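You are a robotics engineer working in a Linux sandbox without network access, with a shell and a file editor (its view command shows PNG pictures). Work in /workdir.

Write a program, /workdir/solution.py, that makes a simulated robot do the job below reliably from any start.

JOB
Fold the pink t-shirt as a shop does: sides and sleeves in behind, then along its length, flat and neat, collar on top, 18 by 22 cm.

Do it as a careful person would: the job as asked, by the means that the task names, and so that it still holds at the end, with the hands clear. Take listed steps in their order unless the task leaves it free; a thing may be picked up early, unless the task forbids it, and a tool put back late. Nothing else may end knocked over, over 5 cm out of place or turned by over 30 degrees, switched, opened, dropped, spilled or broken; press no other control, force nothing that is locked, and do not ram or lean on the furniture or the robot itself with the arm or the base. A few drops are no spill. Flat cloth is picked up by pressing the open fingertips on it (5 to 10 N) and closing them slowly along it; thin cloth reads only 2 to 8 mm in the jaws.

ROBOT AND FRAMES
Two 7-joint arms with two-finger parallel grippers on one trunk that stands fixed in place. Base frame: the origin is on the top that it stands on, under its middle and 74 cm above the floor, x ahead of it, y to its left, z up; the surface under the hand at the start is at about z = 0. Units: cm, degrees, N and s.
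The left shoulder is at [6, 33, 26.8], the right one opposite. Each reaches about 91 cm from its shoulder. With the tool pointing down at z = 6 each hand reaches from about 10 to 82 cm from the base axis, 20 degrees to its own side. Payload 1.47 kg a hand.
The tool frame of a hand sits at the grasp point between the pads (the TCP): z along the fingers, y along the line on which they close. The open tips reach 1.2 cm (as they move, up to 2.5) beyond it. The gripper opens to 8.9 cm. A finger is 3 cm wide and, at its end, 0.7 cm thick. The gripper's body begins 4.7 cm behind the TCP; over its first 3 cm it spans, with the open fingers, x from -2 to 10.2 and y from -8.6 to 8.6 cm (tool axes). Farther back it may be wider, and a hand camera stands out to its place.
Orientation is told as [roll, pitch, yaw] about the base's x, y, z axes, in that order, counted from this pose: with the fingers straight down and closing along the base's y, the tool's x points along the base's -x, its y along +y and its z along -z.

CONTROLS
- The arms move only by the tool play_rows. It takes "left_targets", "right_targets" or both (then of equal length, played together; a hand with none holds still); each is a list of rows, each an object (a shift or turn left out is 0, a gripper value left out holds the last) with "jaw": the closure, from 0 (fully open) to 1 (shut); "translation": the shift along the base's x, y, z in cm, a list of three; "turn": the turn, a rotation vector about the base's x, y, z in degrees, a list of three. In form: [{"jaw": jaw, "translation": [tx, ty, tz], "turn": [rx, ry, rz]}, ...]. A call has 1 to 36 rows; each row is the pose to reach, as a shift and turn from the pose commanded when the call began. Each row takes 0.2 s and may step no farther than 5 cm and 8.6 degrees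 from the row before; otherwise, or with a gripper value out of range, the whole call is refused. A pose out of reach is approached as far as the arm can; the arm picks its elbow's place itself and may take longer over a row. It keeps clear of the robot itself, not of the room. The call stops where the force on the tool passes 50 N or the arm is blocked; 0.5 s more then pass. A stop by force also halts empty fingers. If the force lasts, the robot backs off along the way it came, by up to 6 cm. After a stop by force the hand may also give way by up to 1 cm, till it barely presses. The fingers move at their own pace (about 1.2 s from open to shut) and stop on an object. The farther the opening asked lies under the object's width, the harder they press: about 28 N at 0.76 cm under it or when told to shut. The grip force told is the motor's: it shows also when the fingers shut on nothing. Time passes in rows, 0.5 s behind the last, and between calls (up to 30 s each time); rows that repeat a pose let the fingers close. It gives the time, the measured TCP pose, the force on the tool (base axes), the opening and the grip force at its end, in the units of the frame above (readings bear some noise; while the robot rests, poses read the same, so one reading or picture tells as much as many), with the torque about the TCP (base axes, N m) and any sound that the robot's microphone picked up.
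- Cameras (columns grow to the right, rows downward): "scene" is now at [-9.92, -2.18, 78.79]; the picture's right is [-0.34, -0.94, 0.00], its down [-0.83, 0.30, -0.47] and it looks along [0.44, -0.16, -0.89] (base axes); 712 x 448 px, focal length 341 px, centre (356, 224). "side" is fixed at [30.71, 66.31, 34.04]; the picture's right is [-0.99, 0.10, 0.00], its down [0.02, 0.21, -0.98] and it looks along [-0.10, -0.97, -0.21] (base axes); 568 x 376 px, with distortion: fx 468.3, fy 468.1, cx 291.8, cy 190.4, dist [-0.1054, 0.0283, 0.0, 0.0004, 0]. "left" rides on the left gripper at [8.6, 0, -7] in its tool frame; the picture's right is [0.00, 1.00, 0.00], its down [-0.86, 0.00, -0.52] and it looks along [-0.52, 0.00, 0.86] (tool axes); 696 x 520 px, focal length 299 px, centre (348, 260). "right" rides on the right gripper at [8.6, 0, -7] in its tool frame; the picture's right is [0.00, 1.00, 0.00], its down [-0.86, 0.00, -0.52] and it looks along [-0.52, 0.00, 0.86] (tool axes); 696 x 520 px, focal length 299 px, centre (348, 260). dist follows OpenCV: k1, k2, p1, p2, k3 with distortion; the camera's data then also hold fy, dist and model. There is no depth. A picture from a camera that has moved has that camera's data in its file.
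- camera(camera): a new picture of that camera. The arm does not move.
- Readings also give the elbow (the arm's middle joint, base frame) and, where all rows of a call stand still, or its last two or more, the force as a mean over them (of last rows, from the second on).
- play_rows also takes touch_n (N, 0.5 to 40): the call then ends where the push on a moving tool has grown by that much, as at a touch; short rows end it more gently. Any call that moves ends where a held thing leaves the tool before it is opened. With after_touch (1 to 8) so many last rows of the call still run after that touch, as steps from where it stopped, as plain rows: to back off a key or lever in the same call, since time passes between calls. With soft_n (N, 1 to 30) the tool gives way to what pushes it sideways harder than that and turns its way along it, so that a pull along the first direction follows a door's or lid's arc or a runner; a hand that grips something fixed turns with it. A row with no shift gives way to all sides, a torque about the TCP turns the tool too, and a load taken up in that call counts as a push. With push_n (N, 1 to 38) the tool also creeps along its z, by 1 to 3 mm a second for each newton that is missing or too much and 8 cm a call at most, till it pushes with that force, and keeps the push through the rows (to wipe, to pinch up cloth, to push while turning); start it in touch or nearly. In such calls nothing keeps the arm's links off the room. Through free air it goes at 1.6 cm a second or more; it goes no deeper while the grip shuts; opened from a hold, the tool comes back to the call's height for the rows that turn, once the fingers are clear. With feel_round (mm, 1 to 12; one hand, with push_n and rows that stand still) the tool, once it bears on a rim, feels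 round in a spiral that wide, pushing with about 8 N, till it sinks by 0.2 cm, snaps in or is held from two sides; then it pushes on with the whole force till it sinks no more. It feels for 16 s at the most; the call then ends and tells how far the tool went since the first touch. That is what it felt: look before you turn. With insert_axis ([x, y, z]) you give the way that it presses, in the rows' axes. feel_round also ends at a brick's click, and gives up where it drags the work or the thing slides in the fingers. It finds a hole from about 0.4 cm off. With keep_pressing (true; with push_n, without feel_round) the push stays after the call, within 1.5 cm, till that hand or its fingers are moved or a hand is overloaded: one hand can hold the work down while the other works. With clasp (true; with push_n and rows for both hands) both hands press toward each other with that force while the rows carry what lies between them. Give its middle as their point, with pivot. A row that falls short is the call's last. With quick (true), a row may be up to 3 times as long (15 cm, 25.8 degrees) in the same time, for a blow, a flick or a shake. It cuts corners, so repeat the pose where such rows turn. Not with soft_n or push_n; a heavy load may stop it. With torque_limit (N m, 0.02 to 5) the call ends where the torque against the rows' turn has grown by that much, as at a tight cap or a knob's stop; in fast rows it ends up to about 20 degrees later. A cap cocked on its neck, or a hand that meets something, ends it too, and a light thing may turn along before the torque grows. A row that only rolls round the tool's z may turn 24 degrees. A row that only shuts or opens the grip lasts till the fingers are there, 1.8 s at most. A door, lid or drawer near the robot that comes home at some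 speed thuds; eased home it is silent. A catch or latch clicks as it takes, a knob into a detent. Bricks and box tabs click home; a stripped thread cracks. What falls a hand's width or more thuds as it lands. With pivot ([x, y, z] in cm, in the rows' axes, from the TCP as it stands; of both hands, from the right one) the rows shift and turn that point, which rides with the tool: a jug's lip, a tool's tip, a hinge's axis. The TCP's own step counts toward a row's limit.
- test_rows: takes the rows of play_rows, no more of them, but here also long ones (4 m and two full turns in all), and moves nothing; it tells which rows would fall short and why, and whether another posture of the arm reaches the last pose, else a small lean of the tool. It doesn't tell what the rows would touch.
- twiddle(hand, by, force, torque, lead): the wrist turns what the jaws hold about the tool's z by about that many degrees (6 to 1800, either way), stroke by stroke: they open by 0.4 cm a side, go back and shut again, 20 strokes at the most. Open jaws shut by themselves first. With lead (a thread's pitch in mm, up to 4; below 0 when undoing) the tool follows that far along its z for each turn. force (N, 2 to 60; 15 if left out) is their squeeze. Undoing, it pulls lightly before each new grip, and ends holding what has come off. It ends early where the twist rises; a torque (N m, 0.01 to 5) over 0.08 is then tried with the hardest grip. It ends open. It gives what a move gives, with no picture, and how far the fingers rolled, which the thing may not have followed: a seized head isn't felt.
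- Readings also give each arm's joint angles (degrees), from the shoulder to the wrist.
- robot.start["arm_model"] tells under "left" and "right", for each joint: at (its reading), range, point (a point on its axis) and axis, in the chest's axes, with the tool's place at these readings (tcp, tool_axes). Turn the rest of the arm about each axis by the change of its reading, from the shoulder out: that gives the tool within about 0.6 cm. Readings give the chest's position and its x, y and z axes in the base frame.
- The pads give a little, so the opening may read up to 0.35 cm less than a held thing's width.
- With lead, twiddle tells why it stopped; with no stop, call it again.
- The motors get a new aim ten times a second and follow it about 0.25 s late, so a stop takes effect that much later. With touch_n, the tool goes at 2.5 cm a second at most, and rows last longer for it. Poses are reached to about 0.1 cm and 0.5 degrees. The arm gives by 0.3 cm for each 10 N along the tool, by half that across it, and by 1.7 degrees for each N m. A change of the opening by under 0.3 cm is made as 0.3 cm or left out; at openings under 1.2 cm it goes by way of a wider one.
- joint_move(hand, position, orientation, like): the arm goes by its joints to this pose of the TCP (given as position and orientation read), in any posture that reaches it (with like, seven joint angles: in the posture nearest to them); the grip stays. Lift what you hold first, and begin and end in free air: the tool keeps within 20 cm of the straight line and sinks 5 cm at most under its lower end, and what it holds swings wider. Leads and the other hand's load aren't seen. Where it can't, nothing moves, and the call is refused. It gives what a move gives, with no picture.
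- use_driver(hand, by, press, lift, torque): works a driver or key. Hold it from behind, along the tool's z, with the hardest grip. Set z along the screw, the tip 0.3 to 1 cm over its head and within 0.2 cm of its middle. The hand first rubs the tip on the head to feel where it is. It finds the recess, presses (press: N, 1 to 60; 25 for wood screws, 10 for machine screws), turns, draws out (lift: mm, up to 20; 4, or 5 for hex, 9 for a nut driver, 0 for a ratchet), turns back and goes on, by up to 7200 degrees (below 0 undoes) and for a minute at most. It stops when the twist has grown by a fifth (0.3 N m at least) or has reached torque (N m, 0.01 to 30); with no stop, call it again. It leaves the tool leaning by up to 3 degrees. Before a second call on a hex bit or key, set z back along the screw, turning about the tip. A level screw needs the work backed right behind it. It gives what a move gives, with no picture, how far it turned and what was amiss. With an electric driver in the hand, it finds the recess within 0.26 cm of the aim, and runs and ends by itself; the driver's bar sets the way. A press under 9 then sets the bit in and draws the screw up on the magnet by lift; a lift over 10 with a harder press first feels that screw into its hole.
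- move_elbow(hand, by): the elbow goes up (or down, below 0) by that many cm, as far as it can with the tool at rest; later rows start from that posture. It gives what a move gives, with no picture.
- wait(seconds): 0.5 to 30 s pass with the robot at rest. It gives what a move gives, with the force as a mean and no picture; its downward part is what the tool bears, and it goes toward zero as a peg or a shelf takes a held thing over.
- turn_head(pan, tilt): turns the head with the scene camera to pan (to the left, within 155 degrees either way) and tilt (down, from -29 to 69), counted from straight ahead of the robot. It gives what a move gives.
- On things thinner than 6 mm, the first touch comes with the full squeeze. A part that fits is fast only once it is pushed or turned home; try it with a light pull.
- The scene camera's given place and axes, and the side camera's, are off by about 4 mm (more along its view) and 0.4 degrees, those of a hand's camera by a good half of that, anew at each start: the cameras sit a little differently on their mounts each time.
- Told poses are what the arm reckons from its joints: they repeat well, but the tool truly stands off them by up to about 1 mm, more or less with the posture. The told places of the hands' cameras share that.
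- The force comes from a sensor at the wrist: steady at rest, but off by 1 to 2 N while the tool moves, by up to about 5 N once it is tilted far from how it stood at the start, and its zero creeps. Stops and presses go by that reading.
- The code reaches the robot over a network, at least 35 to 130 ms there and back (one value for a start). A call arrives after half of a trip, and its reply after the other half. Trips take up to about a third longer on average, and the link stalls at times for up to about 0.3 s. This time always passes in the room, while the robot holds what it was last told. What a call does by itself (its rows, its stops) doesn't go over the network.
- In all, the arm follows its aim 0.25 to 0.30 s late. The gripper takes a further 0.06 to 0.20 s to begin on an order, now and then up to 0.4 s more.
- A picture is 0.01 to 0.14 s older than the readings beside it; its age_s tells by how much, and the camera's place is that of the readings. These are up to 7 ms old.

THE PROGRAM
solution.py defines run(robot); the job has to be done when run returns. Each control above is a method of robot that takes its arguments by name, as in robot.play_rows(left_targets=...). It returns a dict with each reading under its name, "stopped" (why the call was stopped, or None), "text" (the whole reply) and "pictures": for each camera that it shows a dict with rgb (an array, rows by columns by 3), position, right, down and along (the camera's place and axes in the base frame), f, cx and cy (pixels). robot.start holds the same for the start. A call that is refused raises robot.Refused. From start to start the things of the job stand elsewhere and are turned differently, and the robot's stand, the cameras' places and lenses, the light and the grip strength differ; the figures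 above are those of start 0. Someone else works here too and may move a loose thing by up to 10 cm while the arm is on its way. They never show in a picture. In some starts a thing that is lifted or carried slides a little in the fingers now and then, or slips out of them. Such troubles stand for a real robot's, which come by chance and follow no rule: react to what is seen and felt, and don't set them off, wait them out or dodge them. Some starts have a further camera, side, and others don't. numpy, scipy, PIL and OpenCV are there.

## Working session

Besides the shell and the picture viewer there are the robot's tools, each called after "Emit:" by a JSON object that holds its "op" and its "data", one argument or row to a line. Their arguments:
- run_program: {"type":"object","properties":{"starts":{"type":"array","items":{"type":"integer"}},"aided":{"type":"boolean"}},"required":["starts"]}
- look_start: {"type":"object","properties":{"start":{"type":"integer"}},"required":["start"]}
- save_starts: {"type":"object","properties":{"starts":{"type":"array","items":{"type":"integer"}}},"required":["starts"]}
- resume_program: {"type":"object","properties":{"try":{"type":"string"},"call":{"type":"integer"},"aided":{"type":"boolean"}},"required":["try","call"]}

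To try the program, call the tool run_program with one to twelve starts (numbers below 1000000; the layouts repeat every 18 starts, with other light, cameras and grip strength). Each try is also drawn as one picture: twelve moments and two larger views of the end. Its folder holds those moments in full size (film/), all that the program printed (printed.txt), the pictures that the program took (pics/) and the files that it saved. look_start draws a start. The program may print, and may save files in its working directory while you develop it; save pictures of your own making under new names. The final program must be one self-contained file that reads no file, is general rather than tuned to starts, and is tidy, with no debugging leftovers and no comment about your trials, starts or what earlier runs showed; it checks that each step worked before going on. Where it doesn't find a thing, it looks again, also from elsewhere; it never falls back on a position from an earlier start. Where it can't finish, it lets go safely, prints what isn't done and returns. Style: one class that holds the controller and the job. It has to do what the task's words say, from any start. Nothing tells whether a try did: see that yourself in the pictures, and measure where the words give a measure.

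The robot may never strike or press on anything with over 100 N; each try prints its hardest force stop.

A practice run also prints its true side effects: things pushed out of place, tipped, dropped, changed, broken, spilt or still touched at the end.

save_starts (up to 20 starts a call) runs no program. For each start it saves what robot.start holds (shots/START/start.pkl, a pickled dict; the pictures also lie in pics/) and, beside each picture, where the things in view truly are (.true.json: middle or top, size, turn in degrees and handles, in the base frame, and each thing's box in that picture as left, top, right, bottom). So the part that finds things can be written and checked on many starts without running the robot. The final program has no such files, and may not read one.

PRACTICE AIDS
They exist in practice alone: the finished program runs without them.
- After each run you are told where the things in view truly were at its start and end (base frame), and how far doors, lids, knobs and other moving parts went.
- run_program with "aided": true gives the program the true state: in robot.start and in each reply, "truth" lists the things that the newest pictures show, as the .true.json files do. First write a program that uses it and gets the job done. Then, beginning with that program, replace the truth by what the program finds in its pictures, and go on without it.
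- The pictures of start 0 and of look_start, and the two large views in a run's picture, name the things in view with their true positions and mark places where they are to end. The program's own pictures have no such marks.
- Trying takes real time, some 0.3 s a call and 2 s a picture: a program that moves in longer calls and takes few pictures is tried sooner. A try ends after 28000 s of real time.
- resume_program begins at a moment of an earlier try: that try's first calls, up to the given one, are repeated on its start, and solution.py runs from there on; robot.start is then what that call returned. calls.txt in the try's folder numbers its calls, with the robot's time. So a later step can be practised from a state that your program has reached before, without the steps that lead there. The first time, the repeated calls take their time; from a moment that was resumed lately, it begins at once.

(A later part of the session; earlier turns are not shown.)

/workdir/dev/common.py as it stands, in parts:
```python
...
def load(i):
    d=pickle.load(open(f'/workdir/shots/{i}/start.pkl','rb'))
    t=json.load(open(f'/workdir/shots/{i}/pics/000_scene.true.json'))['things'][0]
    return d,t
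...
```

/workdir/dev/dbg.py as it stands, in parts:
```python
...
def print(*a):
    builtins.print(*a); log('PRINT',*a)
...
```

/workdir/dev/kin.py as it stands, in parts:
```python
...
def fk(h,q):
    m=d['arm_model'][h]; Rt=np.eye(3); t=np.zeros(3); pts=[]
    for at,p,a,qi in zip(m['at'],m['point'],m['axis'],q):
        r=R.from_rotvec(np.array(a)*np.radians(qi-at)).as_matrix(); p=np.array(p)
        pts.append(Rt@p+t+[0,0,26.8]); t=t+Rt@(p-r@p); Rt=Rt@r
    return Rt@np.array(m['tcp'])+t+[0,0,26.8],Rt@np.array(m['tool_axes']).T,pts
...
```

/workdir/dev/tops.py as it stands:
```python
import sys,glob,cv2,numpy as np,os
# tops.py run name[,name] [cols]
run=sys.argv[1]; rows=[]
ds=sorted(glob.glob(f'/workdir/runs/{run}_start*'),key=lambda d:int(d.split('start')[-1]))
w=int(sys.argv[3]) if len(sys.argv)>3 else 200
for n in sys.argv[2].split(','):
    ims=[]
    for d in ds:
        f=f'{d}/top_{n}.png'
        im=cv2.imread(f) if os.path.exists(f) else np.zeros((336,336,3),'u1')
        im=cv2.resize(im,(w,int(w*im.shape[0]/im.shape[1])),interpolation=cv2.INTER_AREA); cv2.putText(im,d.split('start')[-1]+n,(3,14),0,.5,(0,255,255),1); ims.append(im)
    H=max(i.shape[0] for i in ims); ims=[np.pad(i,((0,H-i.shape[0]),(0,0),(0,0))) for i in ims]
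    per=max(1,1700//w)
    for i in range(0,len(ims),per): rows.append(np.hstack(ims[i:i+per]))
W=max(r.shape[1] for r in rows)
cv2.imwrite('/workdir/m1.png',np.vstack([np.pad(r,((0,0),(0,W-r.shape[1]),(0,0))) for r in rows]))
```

Emit:
{"op": "run_program", "data": {
  "starts": [2013,2014,2015,2016,2017,2018,2019,2020,2021,2022,2023,2024]
}}

```text
start 2013: the program ran to its end; ended at 161 s after 96 calls; force stops 0; side effects: none; picture: runs/026_start2013/film.png
truly, at the start (base frame, cm): pink t-shirt middle [44.6, -7.1, 0.2], its own corners (two of the hem, then the upper outer ends) [[28.0, -30.3, 0.2], [17.3, 1.2, 0.2], [47.4, 20.5, 0.3], [63.5, -27.3, 0.3]], the middle of its top edge [63.8, -0.6, 0.2], 100% lying open
truly, at the end (base frame, cm): pink t-shirt middle [30.4, 1.0, 1.2], its own corners (two of the hem, then the upper outer ends) [[20.2, -1.3, 2.2], [20.2, 3.1, 1.7], [27.9, -5.2, 1.4], [30.9, 4.2, 0.8]], the middle of its top edge [19.9, 0.4, 2.1], 25% lying open
The packet measures 17.9 by 21.7 cm and fills 93% of that rectangle.
The shirt is folded.

start 2014: the program ran to its end; ended at 155 s after 96 calls; force stops 0; side effects: none; picture: runs/026_start2014/film.png
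truly, at the start (base frame, cm): pink t-shirt middle [39.2, -3.8, 0.2], its own corners (two of the hem, then the upper outer ends) [[18.3, -23.2, 0.2], [14.1, 9.8, 0.2], [47.4, 22.7, 0.3], [53.8, -27.4, 0.3]], the middle of its top edge [59.3, -1.3, 0.2], 100% lying open
truly, at the end (base frame, cm): pink t-shirt middle [28.7, 0.5, 1.2], its own corners (two of the hem, then the upper outer ends) [[17.9, -2.8, 2.0], [18.0, 2.9, 1.7], [26.4, -5.6, 1.7], [30.1, 2.2, 1.5]], the middle of its top edge [18.3, 0.4, 1.6], 26% lying open
The packet measures 18.6 by 21.8 cm and fills 90% of that rectangle.
The shirt is folded.

start 2015: the program ran to its end; ended at 159 s after 96 calls; force stops 0; side effects: none; picture: runs/026_start2015/film.png
truly, at the start (base frame, cm): pink t-shirt middle [47.9, -4.6, 0.2], its own corners (two of the hem, then the upper outer ends) [[22.6, -17.7, 0.2], [27.4, 15.2, 0.2], [62.9, 18.7, 0.3], [55.6, -31.2, 0.3]], the middle of its top edge [68.0, -7.5, 0.2], 100% lying open
truly, at the end (base frame, cm): pink t-shirt middle [30.3, 0.9, 1.2], its own corners (two of the hem, then the upper outer ends) [[19.7, -3.4, 1.6], [20.2, 2.5, 1.7], [27.5, -5.3, 1.9], [31.5, 2.9, 1.5]], the middle of its top edge [19.9, 0.5, 1.1], 25% lying open
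The packet measures 18.6 by 21.7 cm and fills 91% of that rectangle.
The shirt is folded.

start 2016: the program ran to its end; ended at 165 s after 96 calls; force stops 0; side effects: none; picture: runs/026_start2016/film.png
truly, at the start (base frame, cm): pink t-shirt middle [39.4, -8.0, 0.2], its own corners (two of the hem, then the upper outer ends) [[14.2, -21.4, 0.2], [18.7, 11.6, 0.2], [54.2, 15.5, 0.3], [47.4, -34.5, 0.3]], the middle of its top edge [59.5, -10.7, 0.2], 100% lying open
truly, at the end (base frame, cm): pink t-shirt middle [30.0, 1.3, 1.3], its own corners (two of the hem, then the upper outer ends) [[19.9, -0.2, 1.7], [19.0, 4.1, 1.7], [26.9, -4.2, 2.1], [31.9, 2.2, 1.9]], the middle of its top edge [20.0, 1.7, 1.5], 26% lying open
The packet measures 18.5 by 20.9 cm and fills 92% of that rectangle.
The shirt is folded.

start 2017: the program ran to its end; ended at 159 s after 96 calls; force stops 0; side effects: none; picture: runs/026_start2017/film.png
truly, at the start (base frame, cm): pink t-shirt middle [47.9, -2.0, 0.2], its own corners (two of the hem, then the upper outer ends) [[23.6, -17.0, 0.2], [26.0, 16.2, 0.2], [61.2, 22.3, 0.3], [57.6, -28.0, 0.3]], the middle of its top edge [68.1, -3.5, 0.2], 100% lying open
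truly, at the end (base frame, cm): pink t-shirt middle [30.3, 0.7, 1.2], its own corners (two of the hem, then the upper outer ends) [[19.2, -0.9, 1.5], [19.8, 2.6, 1.6], [27.4, -5.3, 2.0], [32.0, 2.3, 1.6]], the middle of its top edge [20.2, 0.6, 1.4], 26% lying open
The packet measures 18.6 by 21.3 cm and fills 94% of that rectangle.
The shirt is folded.

start 2018: the program ran to its end; ended at 152 s after 96 calls; force stops 0; side effects: none; picture: runs/026_start2018/film.png
truly, at the start (base frame, cm): pink t-shirt middle [33.1, -1.6, 0.2], its own corners (two of the hem, then the upper outer ends) [[16.1, -24.5, 0.2], [6.0, 7.2, 0.2], [36.4, 25.9, 0.3], [51.7, -22.2, 0.3]], the middle of its top edge [52.4, 4.6, 0.2], 100% lying open
truly, at the end (base frame, cm): pink t-shirt middle [24.7, 1.0, 1.2], its own corners (two of the hem, then the upper outer ends) [[13.8, -2.3, 1.8], [13.9, 3.0, 1.5], [22.2, -5.1, 1.4], [23.2, 5.8, 0.9]], the middle of its top edge [14.5, 1.0, 0.8], 26% lying open
The packet measures 18.6 by 21.4 cm and fills 96% of that rectangle.
The shirt is folded.

start 2019: the program ran to its end; ended at 159 s after 97 calls; force stops 0; side effects: none; picture: runs/026_start2019/film.png
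truly, at the start (base frame, cm): pink t-shirt middle [30.7, 7.2, 0.2], its own corners (two of the hem, then the upper outer ends) [[16.6, -17.6, 0.2], [2.7, 12.6, 0.2], [30.5, 34.9, 0.3], [51.6, -11.0, 0.2]], the middle of its top edge [49.1, 15.6, 0.2], 100% lying open
truly, at the end (base frame, cm): pink t-shirt middle [24.4, 1.2, 1.3], its own corners (two of the hem, then the upper outer ends) [[14.4, -0.9, 1.8], [14.3, 4.1, 1.6], [21.2, -4.6, 1.9], [25.4, 3.1, 1.6]], the middle of its top edge [13.6, 1.0, 1.4], 26% lying open
Looking again: the left arm fell short (stopped (left hand): the arm was blocked; the commanded pose is now the measured one).
The packet measures 18.3 by 21.7 cm and fills 92% of that rectangle.
The shirt is folded.

start 2020: the program ran to its end; ended at 162 s after 96 calls; force stops 0; side effects: none; picture: runs/026_start2020/film.png
truly, at the start (base frame, cm): pink t-shirt middle [40.7, -6.0, 0.2], its own corners (two of the hem, then the upper outer ends) [[14.8, -17.9, 0.2], [21.1, 14.7, 0.2], [56.8, 16.6, 0.3], [47.2, -33.0, 0.3]], the middle of its top edge [60.6, -9.9, 0.2], 100% lying open
truly, at the end (base frame, cm): pink t-shirt middle [30.2, 0.7, 1.2], its own corners (two of the hem, then the upper outer ends) [[19.4, -2.2, 1.8], [19.7, 2.9, 1.8], [27.4, -5.0, 1.5], [26.7, 4.5, 1.1]], the middle of its top edge [21.7, 1.3, 1.1], 27% lying open
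The packet measures 18.9 by 21.2 cm and fills 94% of that rectangle.
The shirt is folded.

start 2021: the program ran to its end; ended at 160 s after 96 calls; force stops 0; side effects: none; picture: runs/026_start2021/film.png
truly, at the start (base frame, cm): pink t-shirt middle [47.1, -1.7, 0.2], its own corners (two of the hem, then the upper outer ends) [[20.2, -11.1, 0.2], [29.6, 20.9, 0.2], [65.3, 19.3, 0.3], [50.9, -29.1, 0.3]], the middle of its top edge [66.5, -7.4, 0.2], 100% lying open
truly, at the end (base frame, cm): pink t-shirt middle [30.8, 1.1, 1.2], its own corners (two of the hem, then the upper outer ends) [[20.5, -2.0, 1.7], [20.7, 3.2, 1.5], [27.5, -5.4, 1.8], [31.8, 3.1, 1.1]], the middle of its top edge [20.5, 1.6, 1.4], 26% lying open
The packet measures 18.6 by 21.4 cm and fills 92% of that rectangle.
The shirt is folded.

start 2022: the program ran to its end; ended at 159 s after 96 calls; force stops 0; side effects: none; picture: runs/026_start2022/film.png
truly, at the start (base frame, cm): pink t-shirt middle [48.2, 0.9, 0.2], its own corners (two of the hem, then the upper outer ends) [[27.6, -18.8, 0.2], [23.0, 14.2, 0.2], [56.1, 27.5, 0.3], [63.0, -22.5, 0.3]], the middle of its top edge [68.3, 3.7, 0.2], 100% lying open
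truly, at the end (base frame, cm): pink t-shirt middle [30.9, 0.6, 1.2], its own corners (two of the hem, then the upper outer ends) [[21.1, -1.5, 1.0], [20.8, 4.1, 1.6], [27.6, -5.0, 1.6], [31.5, 1.7, 0.5]], the middle of its top edge [20.2, 1.3, 0.8], 27% lying open
The packet measures 19.4 by 21.6 cm and fills 92% of that rectangle.
The shirt is folded.

start 2023: the program ran to its end; ended at 163 s after 96 calls; force stops 0; side effects: none; picture: runs/026_start2023/film.png
truly, at the start (base frame, cm): pink t-shirt middle [43.1, 2.9, 0.2], its own corners (two of the hem, then the upper outer ends) [[24.8, -19.0, 0.2], [16.5, 13.2, 0.2], [47.9, 30.1, 0.3], [60.5, -18.7, 0.3]], the middle of its top edge [62.7, 7.9, 0.2], 100% lying open
truly, at the end (base frame, cm): pink t-shirt middle [30.0, 0.7, 1.3], its own corners (two of the hem, then the upper outer ends) [[19.9, -2.6, 1.7], [19.9, 1.7, 1.7], [27.3, -4.9, 1.8], [31.0, 2.4, 1.8]], the middle of its top edge [19.3, 0.5, 1.8], 26% lying open
The packet measures 18.5 by 21.7 cm and fills 92% of that rectangle.
The shirt is folded.

start 2024: the program ran to its end; ended at 163 s after 96 calls; force stops 0; side effects: none; picture: runs/026_start2024/film.png
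truly, at the start (base frame, cm): pink t-shirt middle [46.9, -15.5, 0.2], its own corners (two of the hem, then the upper outer ends) [[19.4, -23.3, 0.2], [30.8, 8.0, 0.2], [66.3, 4.3, 0.3], [49.0, -43.1, 0.4]], the middle of its top edge [65.9, -22.4, 0.2], 100% lying open
truly, at the end (base frame, cm): pink t-shirt middle [30.8, 0.8, 1.3], its own corners (two of the hem, then the upper outer ends) [[20.5, -1.0, 1.8], [20.5, 2.7, 1.5], [28.7, -5.9, 1.9], [31.3, 3.8, 1.0]], the middle of its top edge [20.4, 0.7, 1.9], 25% lying open
The packet measures 18.1 by 21.5 cm and fills 93% of that rectangle.
The shirt is folded.
```

```bash
cd /workdir; for d in runs/026*; do echo ${d##*start} $(grep -E "track|frame" $d/log.txt | cut -c4-60 | sed -e 's/track True \([0-9.]*\).*/T\1/'); done; python3 dev/tops.py 026 a,b,z 141
```

```text
2013 T0.43 T0.43 frame [ 0.1 -0.1] 0.19 T0.46 frame [-0. 0.2] -0.66
2014 T0.36 T0.42 frame [ 0.1 -0.3] 0.48 T0.43 frame [-0.1 0.5] -0.95
2015 T0.84 T0.59 frame [ 0.3 -0.4] 1.03 T0.83 frame [-0.1 0.8] -2.26
2016 T0.34 T0.51 frame [ 0. -0.1] 0.54 T1.34 frame [-0.1 -0.5] 1.41
2017 T0.75 T0.49 frame [ 0.2 -0.4] 0.95 T0.35 frame [-0. 0.6] -1.58
2018 T0.68 T0.27 frame [ 0.1 -0.2] 0.34 T0.33 frame [-0.1 0.4] -0.77
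2019 T0.47 T0.36 frame [ 0.1 -0.1] 0.21 T0.32 frame [-0.1 0.2] -0.71
2020 T0.34 T0.35 frame [ 0. -0.4] 0.62 T0.36 frame [-0. 0.5] -1.07
2021 T0.58 T0.56 frame [ 0.2 -0.3] 0.27 T0.34 frame [-0.1 0.4] -0.58
2022 T0.62 T0.52 frame [ 0.1 -0.1] -0.25 T0.36 frame [ 0. -0.] 0.53
2023 T0.58 T0.47 frame [ 0.1 -0.3] 0.39 T0.42 frame [-0. 0.5] -1.24
2024 T0.45 T0.54 frame [ 0.2 -0.3] 0.52 T0.29 frame [-0. 0.6] -1.55
```

View /workdir/m1.png

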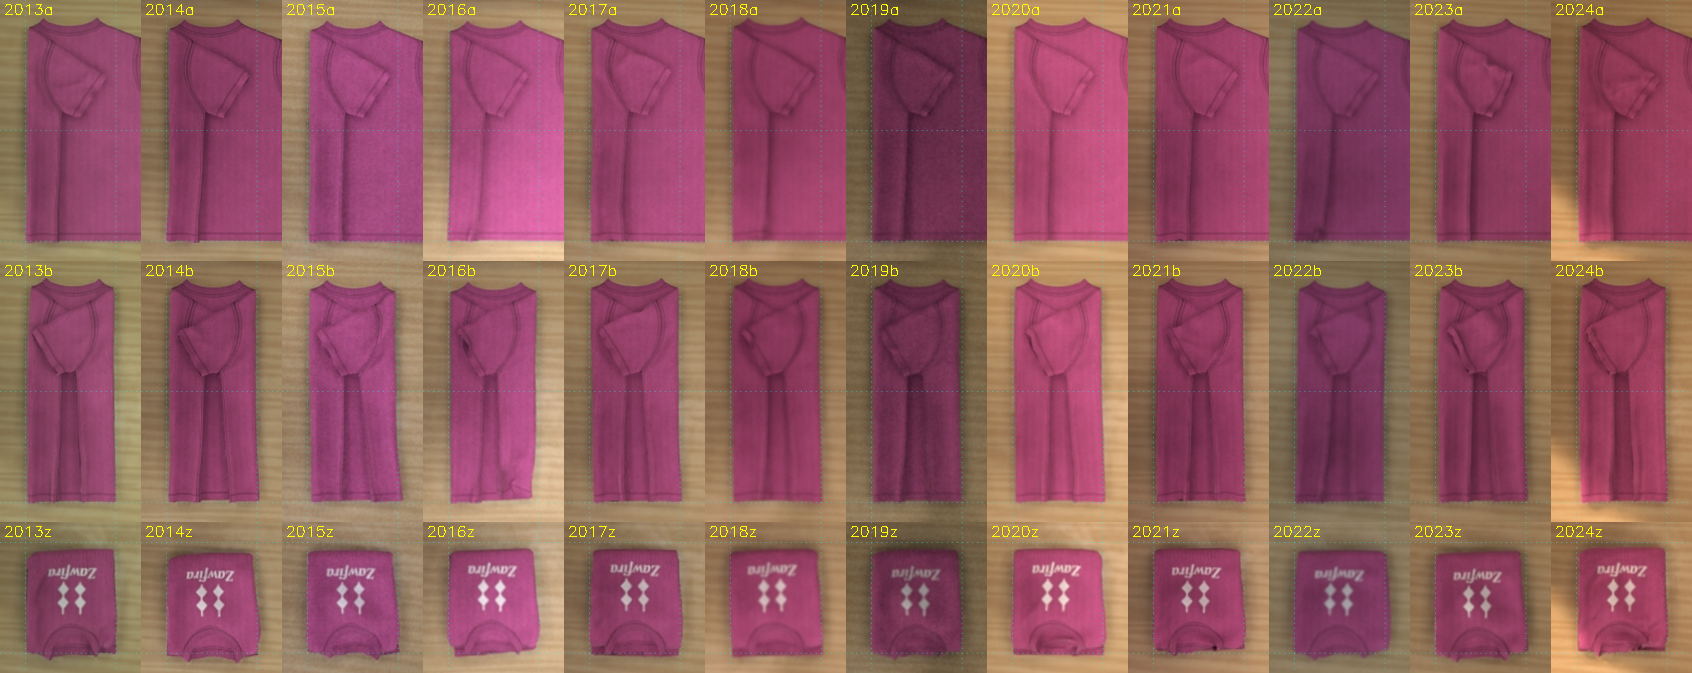

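```bash
cd /workdir; head -12 runs/026_start2019/log.txt | cut -c1-220; head -8 runs/026_start2019/calls.txt; cat runs/026_start2019/printed.txt; ls runs/026_start2019/film; grep -l -i blocked runs/0*/log.txt
```

```text
  * nominal
[travel] t=2.9 stopped (left hand): the arm was blocked; the commanded pose is now the measured one | l [51.4 36.1 16.5] Fz -0.1 gap 8.88 e 17 j [58, 46, -83, 100, 38, 92, 79]
PRINT Looking again: the left arm fell short (stopped (left hand): the arm was blocked; the commanded pose is now the measured one).
[travel] t=5.3  | l [34. 34. 25.] Fz 0.0 gap 8.88 e 32 j [-2, -40, 0, 144, 0, 76, -2]
[travel] t=8.9  | r [ 34. -34.  25.] Fz -0.2 gap 8.88 e -33 j [-2, -40, 0, 144, 0, 76, -2]
[travel] t=12.3  | l [40.  12.1 48.5] Fz -0.3 gap 8.88 e 37 j [54, -16, -25, 88, 8, 98, -59]
[overhead] t=13.1  | l [40.  12.1 48.4] Fz -0.4 gap 8.88 e 37 j [54, -16, -25, 88, 8, 98, -59]
[travel] t=16.1  | l [34.6  6.7 48.4] Fz -0.2 gap 8.88 e 35 j [33, -20, 13, 94, -8, 94, 45]
[overhead] t=16.9  | l [34.6  6.7 48.4] Fz -0.1 gap 8.88 e 35 j [33, -21, 13, 94, -8, 94, 45]
  * open [ 9.5 -2.6] 24.86 16.46 44.69 bias [ 0.2 -0. ] edge 64.36
[travel] t=19.0  | l [34. 34. 25.] Fz 0.0 gap 8.88 e 33 j [-2, -40, 0, 143, 0, 76, -2]
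[travel] t=22.4  | l [27.2 21.5 11. ] Fz -0.1 gap 8.88 e 40 j [27, -42, 2, 168, 2, 54, 130]
1 2.9 s joint_move
2 5.3 s joint_move
3 8.9 s joint_move
4 10.3 s turn_head
5 10.3 s camera
6 12.3 s joint_move
7 13.1 s play_rows
8 13.2 s camera
Looking again: the left arm fell short (stopped (left hand): the arm was blocked; the commanded pose is now the measured one).
The packet measures 18.3 by 21.7 cm and fills 92% of that rectangle.
The shirt is folded.
00_0s.png
01_10s.png
02_28s.png
03_40s.png
04_52s.png
05_65s.png
06_84s.png
07_96s.png
08_108s.png
09_124s.png
10_145s.png
11_159s.png
runs/013_start3/log.txt
runs/013_start5/log.txt
runs/014_start6/log.txt
runs/014_start7/log.txt
runs/015_start3/log.txt
runs/016_start3/log.txt
runs/026_start2019/log.txt
```

Emit:
{"op": "save_starts", "data": {
  "starts": [2019,2001,3]
}}

```text
shots/2019: start.pkl, pics/000_scene.true.json, pics/000_right.true.json, pics/000_left.true.json, pics/000_side.true.json
shots/2001: start.pkl, pics/000_scene.true.json, pics/000_right.true.json, pics/000_left.true.json, pics/000_side.true.json
shots/3: start.pkl, pics/000_scene.true.json, pics/000_right.true.json, pics/000_left.true.json, pics/000_side.true.json
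```

```bash
cd /workdir; cat dev/kin.py; python3 - <<'E'
import pickle,glob
for n in [2019,2001]+list(range(18)):
    s=pickle.load(open(f'shots/{n}/start.pkl','rb'))
    print(n,*[(s[h+'_position'],[round(x) for x in s[h+'_orientation']],[round(x) for x in s[h+'_joint angles']]) for h in ('left','right')])
print([j['range'] for j in s['arm_model']['left']['joints']] if 'joints' in s['arm_model']['left'] else s['arm_model']['left'])
E
```

```text
import pickle,numpy as np
from scipy.spatial.transform import Rotation as R
from scipy.optimize import least_squares
d=pickle.load(open('/workdir/shots/3/start.pkl','rb'))
def fk(h,q):
    m=d['arm_model'][h]; Rt=np.eye(3); t=np.zeros(3); pts=[]
    for at,p,a,qi in zip(m['at'],m['point'],m['axis'],q):
        r=R.from_rotvec(np.array(a)*np.radians(qi-at)).as_matrix(); p=np.array(p)
        pts.append(Rt@p+t+[0,0,26.8]); t=t+Rt@(p-r@p); Rt=Rt@r
    return Rt@np.array(m['tcp'])+t+[0,0,26.8],Rt@np.array(m['tool_axes']).T,pts
if __name__=='__main__':
    print(d['arm_model']['right']['range'])
    for h in ('left','right'):
        p,A,pts=fk(h,[40,-20,0,140,0,55,40+30]); print(h,p.round(1),A.round(2).tolist())
    for z in (2,7,12,20,25):
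        out=[]
        for dist in (22,24,26,28,32,36,45,60):
            f=lambda x:np.r_[fk('right',[0,x[0],0,x[1],0,x[2],0])[0][[0,2]]-[6+dist,z+2.45],30*fk('right',[0,x[0],0,x[1],0,x[2],0])[1][0,2]]
            x=least_squares(f,[-10,130,60]).x; e=fk('right',[0,x[0],0,x[1],0,x[2],0])[2][3]
            out.append(f'{dist}:{e[0]-6:.0f}({x[0]:.0f},{x[1]:.0f},{x[2]:.0f})')
        print(z,*out)
2019 ([52.6, 40.07, 23.31], [0, 0, 0], [64, 65, -107, 111, 60, 96, 128]) ([38.62, -6.02, 33.91], [0, 0, 0], [35, -11, 4, 110, 1, 81, -141])
2001 ([47.72, 42.28, 27.42], [0, 0, 0], [-38, -10, 24, 120, 4, 70, 164]) ([50.78, -1.64, 30.88], [0, 0, 0], [15, 15, 23, 87, -6, 80, -141])
0 ([43.93, 14.59, 29.47], [0, 0, 0], [48, -12, -20, 118, -4, 73, -151]) ([38.68, -25.46, 31.93], [0, 0, 0], [63, -37, -36, 127, -21, 84, -145])
1 ([45.35, 9.36, 27.53], [0, 0, 0], [24, -4, 6, 113, 0, 70, -149]) ([40.11, -28.31, 32.32], [0, 0, 0], [81, -49, -48, 124, -34, 93, -137])
2 ([34.56, 18.38, 33.19], [0, 0, 0], [62, -35, -25, 128, -14, 85, -138]) ([44.6, -12.12, 27.03], [0, 0, 0], [42, -7, -13, 118, -2, 70, -150])
3 ([39.31, 36.33, 31.25], [0, 0, 0], [-40, -32, 26, 129, 14, 81, 161]) ([46.24, -2.22, 32.78], [0, 0, 0], [27, 6, 11, 94, -1, 80, -142])
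4 ([38.22, 8.53, 30.46], [0, 0, 0], [44, -14, -6, 119, -2, 75, -141]) ([41.11, -21.2, 29.77], [0, 0, 0], [65, -28, -38, 126, -17, 77, -146])
5 ([36.07, 15.26, 31.88], [0, 0, 0], [62, -28, -24, 126, -11, 80, -138]) ([36.0, -15.27, 32.41], [0, 0, 0], [61, -28, -24, 125, -11, 81, -138])
6 ([42.41, 18.6, 27.95], [0, 0, 0], [39, -17, -15, 126, -5, 71, -154]) ([43.75, -15.08, 27.45], [0, 0, 0], [83, -19, -51, 121, -16, 72, -141])
7 ([40.41, 22.57, 31.34], [0, 0, 0], [37, -24, -16, 126, -7, 78, -157]) ([48.11, -12.62, 27.75], [0, 0, 0], [21, -2, 5, 111, 0, 71, -154])
8 ([45.95, 5.56, 25.33], [0, 0, 0], [29, 2, 6, 110, 0, 68, -145]) ([35.23, -30.0, 32.52], [0, 0, 0], [69, -53, -38, 131, -30, 95, -139])
9 ([44.12, 13.9, 25.12], [0, 0, 0], [46, -10, -19, 123, -3, 66, -151]) ([43.19, -26.79, 30.43], [0, 0, 0], [84, -43, -54, 122, -34, 87, -139])
10 ([43.19, 16.54, 23.78], [0, 0, 0], [39, -13, -14, 128, -3, 64, -153]) ([35.62, -16.36, 33.62], [0, 0, 0], [63, -30, -25, 124, -12, 84, -138])
11 ([42.41, 18.46, 23.67], [0, 0, 0], [38, -16, -15, 131, -4, 64, -154]) ([36.95, -13.07, 31.01], [0, 0, 0], [51, -22, -15, 125, -6, 77, -142])
12 ([35.64, 16.23, 32.01], [0, 0, 0], [62, -30, -25, 127, -12, 81, -138]) ([43.8, -15.11, 23.36], [0, 0, 0], [84, -17, -54, 126, -16, 65, -142])
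13 ([35.36, 16.8, 32.17], [0, 0, 0], [53, -30, -19, 128, -9, 81, -142]) ([42.24, -18.95, 29.48], [0, 0, 0], [81, -29, -49, 123, -22, 78, -139])
14 ([45.25, 25.49, 25.42], [0, 0, 0], [36, -16, -23, 128, -7, 67, -163]) ([37.91, -9.89, 31.85], [0, 0, 0], [48, -17, -10, 119, -3, 78, -141])
15 ([38.33, 8.01, 31.98], [0, 0, 0], [44, -14, -5, 116, -1, 78, -141]) ([43.63, -27.07, 32.86], [0, 0, 0], [84, -41, -53, 118, -32, 90, -141])
16 ([46.3, 24.12, 30.17], [0, 0, 0], [72, -22, -51, 118, -17, 77, -152]) ([35.23, -17.14, 32.78], [0, 0, 0], [61, -32, -24, 127, -13, 83, -138])
17 ([45.3, 9.41, 25.01], [0, 0, 0], [24, -3, 6, 116, 0, 66, -149]) ([45.84, -23.54, 29.14], [0, 0, 0], [91, -36, -61, 119, -31, 82, -140])
{'at': [24.32, -2.89, 6.53, 116.5, 0.36, 66.37, -149.32], 'range': [[-175.0, 175.0], [-116.0, 118.0], [-175.0, 175.0], [-3.0, 181.0], [-175.0, 175.0], [-95.0, 178.0], [-175.0, 175.0]], 'point': [[6.0, 33.0, 0.0], [6.0, 33.0, 0.0], [4.65, 33.61, 29.27], [9.15, 30.92, 29.53], [38.78, 13.27, 22.9], [38.78, 13.27, 22.9], [45.31, 9.39, 13.2]], 'axis': [[0.0, 0.0, -1.0], [0.4119, 0.9112, 0.0], [0.046, -0.0208, -0.9987], [0.5128, 0.8585, 0.0057], [-0.7877, 0.4678, 0.4008], [0.5106, 0.8598, -0.0001], [0.0, 0.0001, 1.0]], 'slides': [False, False, False, False, False, False, False], 'tcp': [45.31, 9.39, -1.78], 'tool_axes': [[-1.0, 0.0003, 0.0], [0.0003, 1.0, -0.0001], [0.0, -0.0001, -1.0]]}
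```

View /workdir/runs/026_start2019/film/00_0s.png

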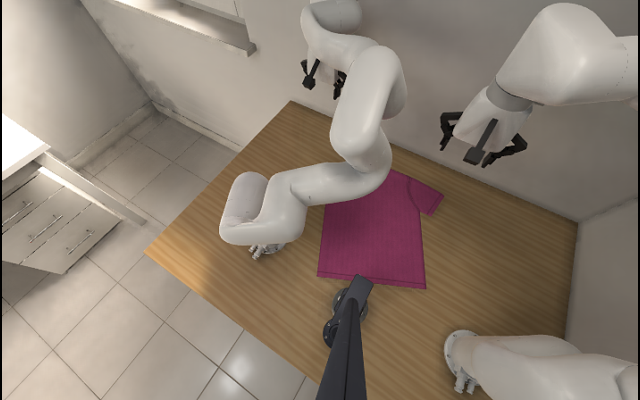

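Emit:
{"op": "save_starts", "data": {
  "starts": [3009,3027,3045,3063,3081,3099,3117,3135,3153,3171,3008,3026,3044,3062,3080,3017,3035,3053,3071,3089]
}}

```text
shots/3009: start.pkl, pics/000_scene.true.json, pics/000_right.true.json, pics/000_left.true.json, pics/000_side.true.json
shots/3027: start.pkl, pics/000_scene.true.json, pics/000_right.true.json, pics/000_left.true.json, pics/000_side.true.json
shots/3045: start.pkl, pics/000_scene.true.json, pics/000_right.true.json, pics/000_left.true.json, pics/000_side.true.json
shots/3063: start.pkl, pics/000_scene.true.json, pics/000_right.true.json, pics/000_left.true.json, pics/000_side.true.json
shots/3081: start.pkl, pics/000_scene.true.json, pics/000_right.true.json, pics/000_left.true.json, pics/000_side.true.json
shots/3099: start.pkl, pics/000_scene.true.json, pics/000_right.true.json, pics/000_left.true.json, pics/000_side.true.json
shots/3117: start.pkl, pics/000_scene.true.json, pics/000_right.true.json, pics/000_left.true.json, pics/000_side.true.json
shots/3135: start.pkl, pics/000_scene.true.json, pics/000_right.true.json, pics/000_left.true.json, pics/000_side.true.json
shots/3153: start.pkl, pics/000_scene.true.json, pics/000_right.true.json, pics/000_left.true.json, pics/000_side.true.json
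shots/3171: start.pkl, pics/000_scene.true.json, pics/000_right.true.json, pics/000_left.true.json, pics/000_side.true.json
shots/3008: start.pkl, pics/000_scene.true.json, pics/000_right.true.json, pics/000_left.true.json, pics/000_side.true.json
shots/3026: start.pkl, pics/000_scene.true.json, pics/000_right.true.json, pics/000_left.true.json, pics/000_side.true.json
shots/3044: start.pkl, pics/000_scene.true.json, pics/000_right.true.json, pics/000_left.true.json, pics/000_side.true.json
shots/3062: start.pkl, pics/000_scene.true.json, pics/000_right.true.json, pics/000_left.true.json, pics/000_side.true.json
shots/3080: start.pkl, pics/000_scene.true.json, pics/000_right.true.json, pics/000_left.true.json, pics/000_side.true.json
shots/3017: start.pkl, pics/000_scene.true.json, pics/000_right.true.json, pics/000_left.true.json, pics/000_side.true.json
shots/3035: start.pkl, pics/000_scene.true.json, pics/000_right.true.json, pics/000_left.true.json, pics/000_side.true.json
shots/3053: start.pkl, pics/000_scene.true.json, pics/000_right.true.json, pics/000_left.true.json, pics/000_side.true.json
shots/3071: start.pkl, pics/000_scene.true.json, pics/000_right.true.json, pics/000_left.true.json, pics/000_side.true.json
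shots/3089: start.pkl, pics/000_scene.true.json, pics/000_right.true.json, pics/000_left.true.json, pics/000_side.true.json
```

Emit:
{"op": "save_starts", "data": {
  "starts": [3012,3030,3048,3013,3031,3049,3006,3024,3019,3037,3022,3040,3014,3032,3007,3010,3011,3015,3016,3018]
}}

```text
shots/3012: start.pkl, pics/000_scene.true.json, pics/000_right.true.json, pics/000_left.true.json, pics/000_side.true.json
shots/3030: start.pkl, pics/000_scene.true.json, pics/000_right.true.json, pics/000_left.true.json, pics/000_side.true.json
shots/3048: start.pkl, pics/000_scene.true.json, pics/000_right.true.json, pics/000_left.true.json, pics/000_side.true.json
shots/3013: start.pkl, pics/000_scene.true.json, pics/000_right.true.json, pics/000_left.true.json, pics/000_side.true.json
shots/3031: start.pkl, pics/000_scene.true.json, pics/000_right.true.json, pics/000_left.true.json, pics/000_side.true.json
shots/3049: start.pkl, pics/000_scene.true.json, pics/000_right.true.json, pics/000_left.true.json, pics/000_side.true.json
shots/3006: start.pkl, pics/000_scene.true.json, pics/000_right.true.json, pics/000_left.true.json, pics/000_side.true.json
shots/3024: start.pkl, pics/000_scene.true.json, pics/000_right.true.json, pics/000_left.true.json, pics/000_side.true.json
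shots/3019: start.pkl, pics/000_scene.true.json, pics/000_right.true.json, pics/000_left.true.json, pics/000_side.true.json
shots/3037: start.pkl, pics/000_scene.true.json, pics/000_right.true.json, pics/000_left.true.json, pics/000_side.true.json
shots/3022: start.pkl, pics/000_scene.true.json, pics/000_right.true.json, pics/000_left.true.json, pics/000_side.true.json
shots/3040: start.pkl, pics/000_scene.true.json, pics/000_right.true.json, pics/000_left.true.json, pics/000_side.true.json
shots/3014: start.pkl, pics/000_scene.true.json, pics/000_right.true.json, pics/000_left.true.json, pics/000_side.true.json
shots/3032: start.pkl, pics/000_scene.true.json, pics/000_right.true.json, pics/000_left.true.json, pics/000_side.true.json
shots/3007: start.pkl, pics/000_scene.true.json, pics/000_right.true.json, pics/000_left.true.json, pics/000_side.true.json
shots/3010: start.pkl, pics/000_scene.true.json, pics/000_right.true.json, pics/000_left.true.json, pics/000_side.true.json
shots/3011: start.pkl, pics/000_scene.true.json, pics/000_right.true.json, pics/000_left.true.json, pics/000_side.true.json
shots/3015: start.pkl, pics/000_scene.true.json, pics/000_right.true.json, pics/000_left.true.json, pics/000_side.true.json
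shots/3016: start.pkl, pics/000_scene.true.json, pics/000_right.true.json, pics/000_left.true.json, pics/000_side.true.json
shots/3018: start.pkl, pics/000_scene.true.json, pics/000_right.true.json, pics/000_left.true.json, pics/000_side.true.json
```

```bash
cd /workdir; cat > dev/paths.py <<'E'
import sys,glob,pickle,numpy as np
sys.path.insert(0,'/workdir/dev')
from kin import fk
from scipy.spatial.transform import Rotation as R
REST=np.array([-2,-40,0,144,0,76,-2.])
BOX=np.array([[x,y,z] for x in (-2,10.2) for y in (-8.6,8.6) for z in (-4.7,-7.7)]+[[0,0,2.5]])
def ext(h,q):
    p,A,pts=fk(h,q); hand=p+BOX@A.T
    return hand,pts[3],pts[5]
def path(h,q0,q1):
    H,E,W=zip(*[ext(h,q0+(q1-q0)*t) for t in np.linspace(0,1,30)]); H=np.vstack(H); E=np.array(E); W=np.array(W)
    sg=1 if h=='left' else -1
    return dict(xmax=max(H[:,0].max(),W[:,0].max()+5),zmin=H[:,2].min(),out=(sg*H[:,1]).max(),inn=(sg*H[:,1]).min(),eout=(sg*E[:,1]).max())
def retract(h,q,goal):
    p0,A0,_=fk(h,q)
    for t in np.linspace(0,1,20)[1:]:
        tgt=p0+(goal-p0)*t
        for _ in range(2):
            def e(q):
                p,A,_=fk(h,q); return np.r_[p-tgt,20*R.from_matrix(A@A0.T).as_rotvec()]
            e0=e(q); J=np.array([(e(q+d*.01)-e0)/.01 for d in np.eye(7)]).T
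            q=q-np.linalg.pinv(J)@e0
    return q
if __name__=='__main__':
  rows=[]
  for d in sorted(glob.glob('/workdir/shots/*/start.pkl'),key=lambda d:int(d.split('/')[-2])):
    s=pickle.load(open(d,'rb')); n=int(d.split('/')[-2])
    for h in ('left','right'):
        q=np.array(s[h+'_joint angles'],float); p=np.array(s[h+'_position'])
        a=path(h,q,REST)
        q2=retract(h,q,np.array([min(p[0],34),p[1],max(p[2],32)])); b=path(h,q2,REST)
        rows.append((n,h,p,q,a,b,s[h+'_elbow']))
  for key,sg in (('xmax',-1),('zmin',1),('out',-1),('inn',1),('eout',-1)):
    for k in (4,5):
        print(key,'direct' if k==4 else 'retracted',[(r[0],r[1][0],round(r[k][key])) for r in sorted(rows,key=lambda r:sg*r[k][key])[:7]])
  for r in rows:
    if abs(r[3][2])>70 or r[2][0]>50: print(r[0],r[0]%18,r[1],r[2],r[3].round(),r[6])
E
python3 dev/paths.py
```

```text
xmax direct [(3016, 'l', 61), (3099, 'r', 58), (3009, 'r', 58), (3049, 'l', 57), (3037, 'r', 57), (2001, 'r', 57), (3048, 'l', 56)]
xmax retracted [(3027, 'r', 50), (3099, 'r', 50), (2001, 'r', 50), (3, 'r', 50), (3063, 'r', 50), (3009, 'r', 50), (3153, 'r', 50)]
zmin direct [(2019, 'l', 8), (3032, 'l', 19), (12, 'r', 21), (3030, 'l', 21), (3016, 'l', 21), (11, 'l', 21), (10, 'l', 21)]
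zmin retracted [(2019, 'l', 5), (0, 'r', 25), (1, 'r', 25), (2, 'r', 25), (3, 'r', 25), (4, 'r', 25), (5, 'r', 25)]
out direct [(3117, 'l', 56), (2019, 'l', 56), (3063, 'l', 56), (3009, 'l', 54), (2001, 'l', 53), (3081, 'l', 53), (3045, 'l', 52)]
out retracted [(2019, 'l', 59), (3117, 'l', 57), (3063, 'l', 56), (3009, 'l', 55), (2001, 'l', 54), (3081, 'l', 54), (3045, 'l', 52)]
inn direct [(3027, 'r', -9), (3099, 'r', -8), (2001, 'r', -7), (3, 'r', -6), (3063, 'r', -5), (3009, 'r', -5), (3153, 'r', -5)]
inn retracted [(3027, 'r', -9), (3099, 'r', -8), (2001, 'r', -7), (3, 'r', -6), (3063, 'r', -5), (3009, 'r', -5), (3153, 'r', -5)]
eout direct [(8, 'r', 54), (1, 'r', 53), (3049, 'l', 52), (3015, 'r', 52), (9, 'r', 51), (3048, 'l', 51), (3062, 'l', 51)]
eout retracted [(3049, 'l', 57), (3015, 'r', 56), (1, 'r', 55), (3048, 'l', 55), (9, 'r', 55), (15, 'r', 54), (3037, 'r', 54)]
2001 3 right [50.78 -1.64 30.88] [  15.   15.   23.   87.   -6.   80. -141.] [17.09, -27.82, 54.01]
2019 3 left [52.6  40.07 23.31] [  64.   65. -107.  111.   60.   96.  128.] [21.59, 11.89, 40.79]
3009 3 right [53.16 -3.49 31.29] [   7.   18.   31.   83.   -9.   82. -142.] [18.79, -28.79, 53.29]
3015 9 right [ 51.35 -32.91  26.18] [  96.  -43.  -74.  113.  -42.   83. -147.] [13.01, -51.4, 49.09]
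3016 10 left [58.91 31.   23.62] [ 118.  -36.  -99.  100.  -37.   77. -153.] [19.1, 46.31, 50.0]
3037 13 right [ 54.87 -29.96  24.29] [ 107.  -34.  -88.  109.  -35.   76. -151.] [15.79, -47.0, 51.21]
3048 6 left [53.5  33.19 24.92] [ 100.  -40.  -81.  110.  -40.   80. -150.] [14.3, 50.0, 49.8]
3049 7 left [55.29 33.23 24.37] [ 106.  -46.  -83.  107.  -46.   83. -147.] [16.61, 51.2, 47.8]
3099 3 right [53.37 -0.5  28.36] [  13.   21.   28.   82.  -10.   78. -139.] [20.11, -27.31, 52.4]
```

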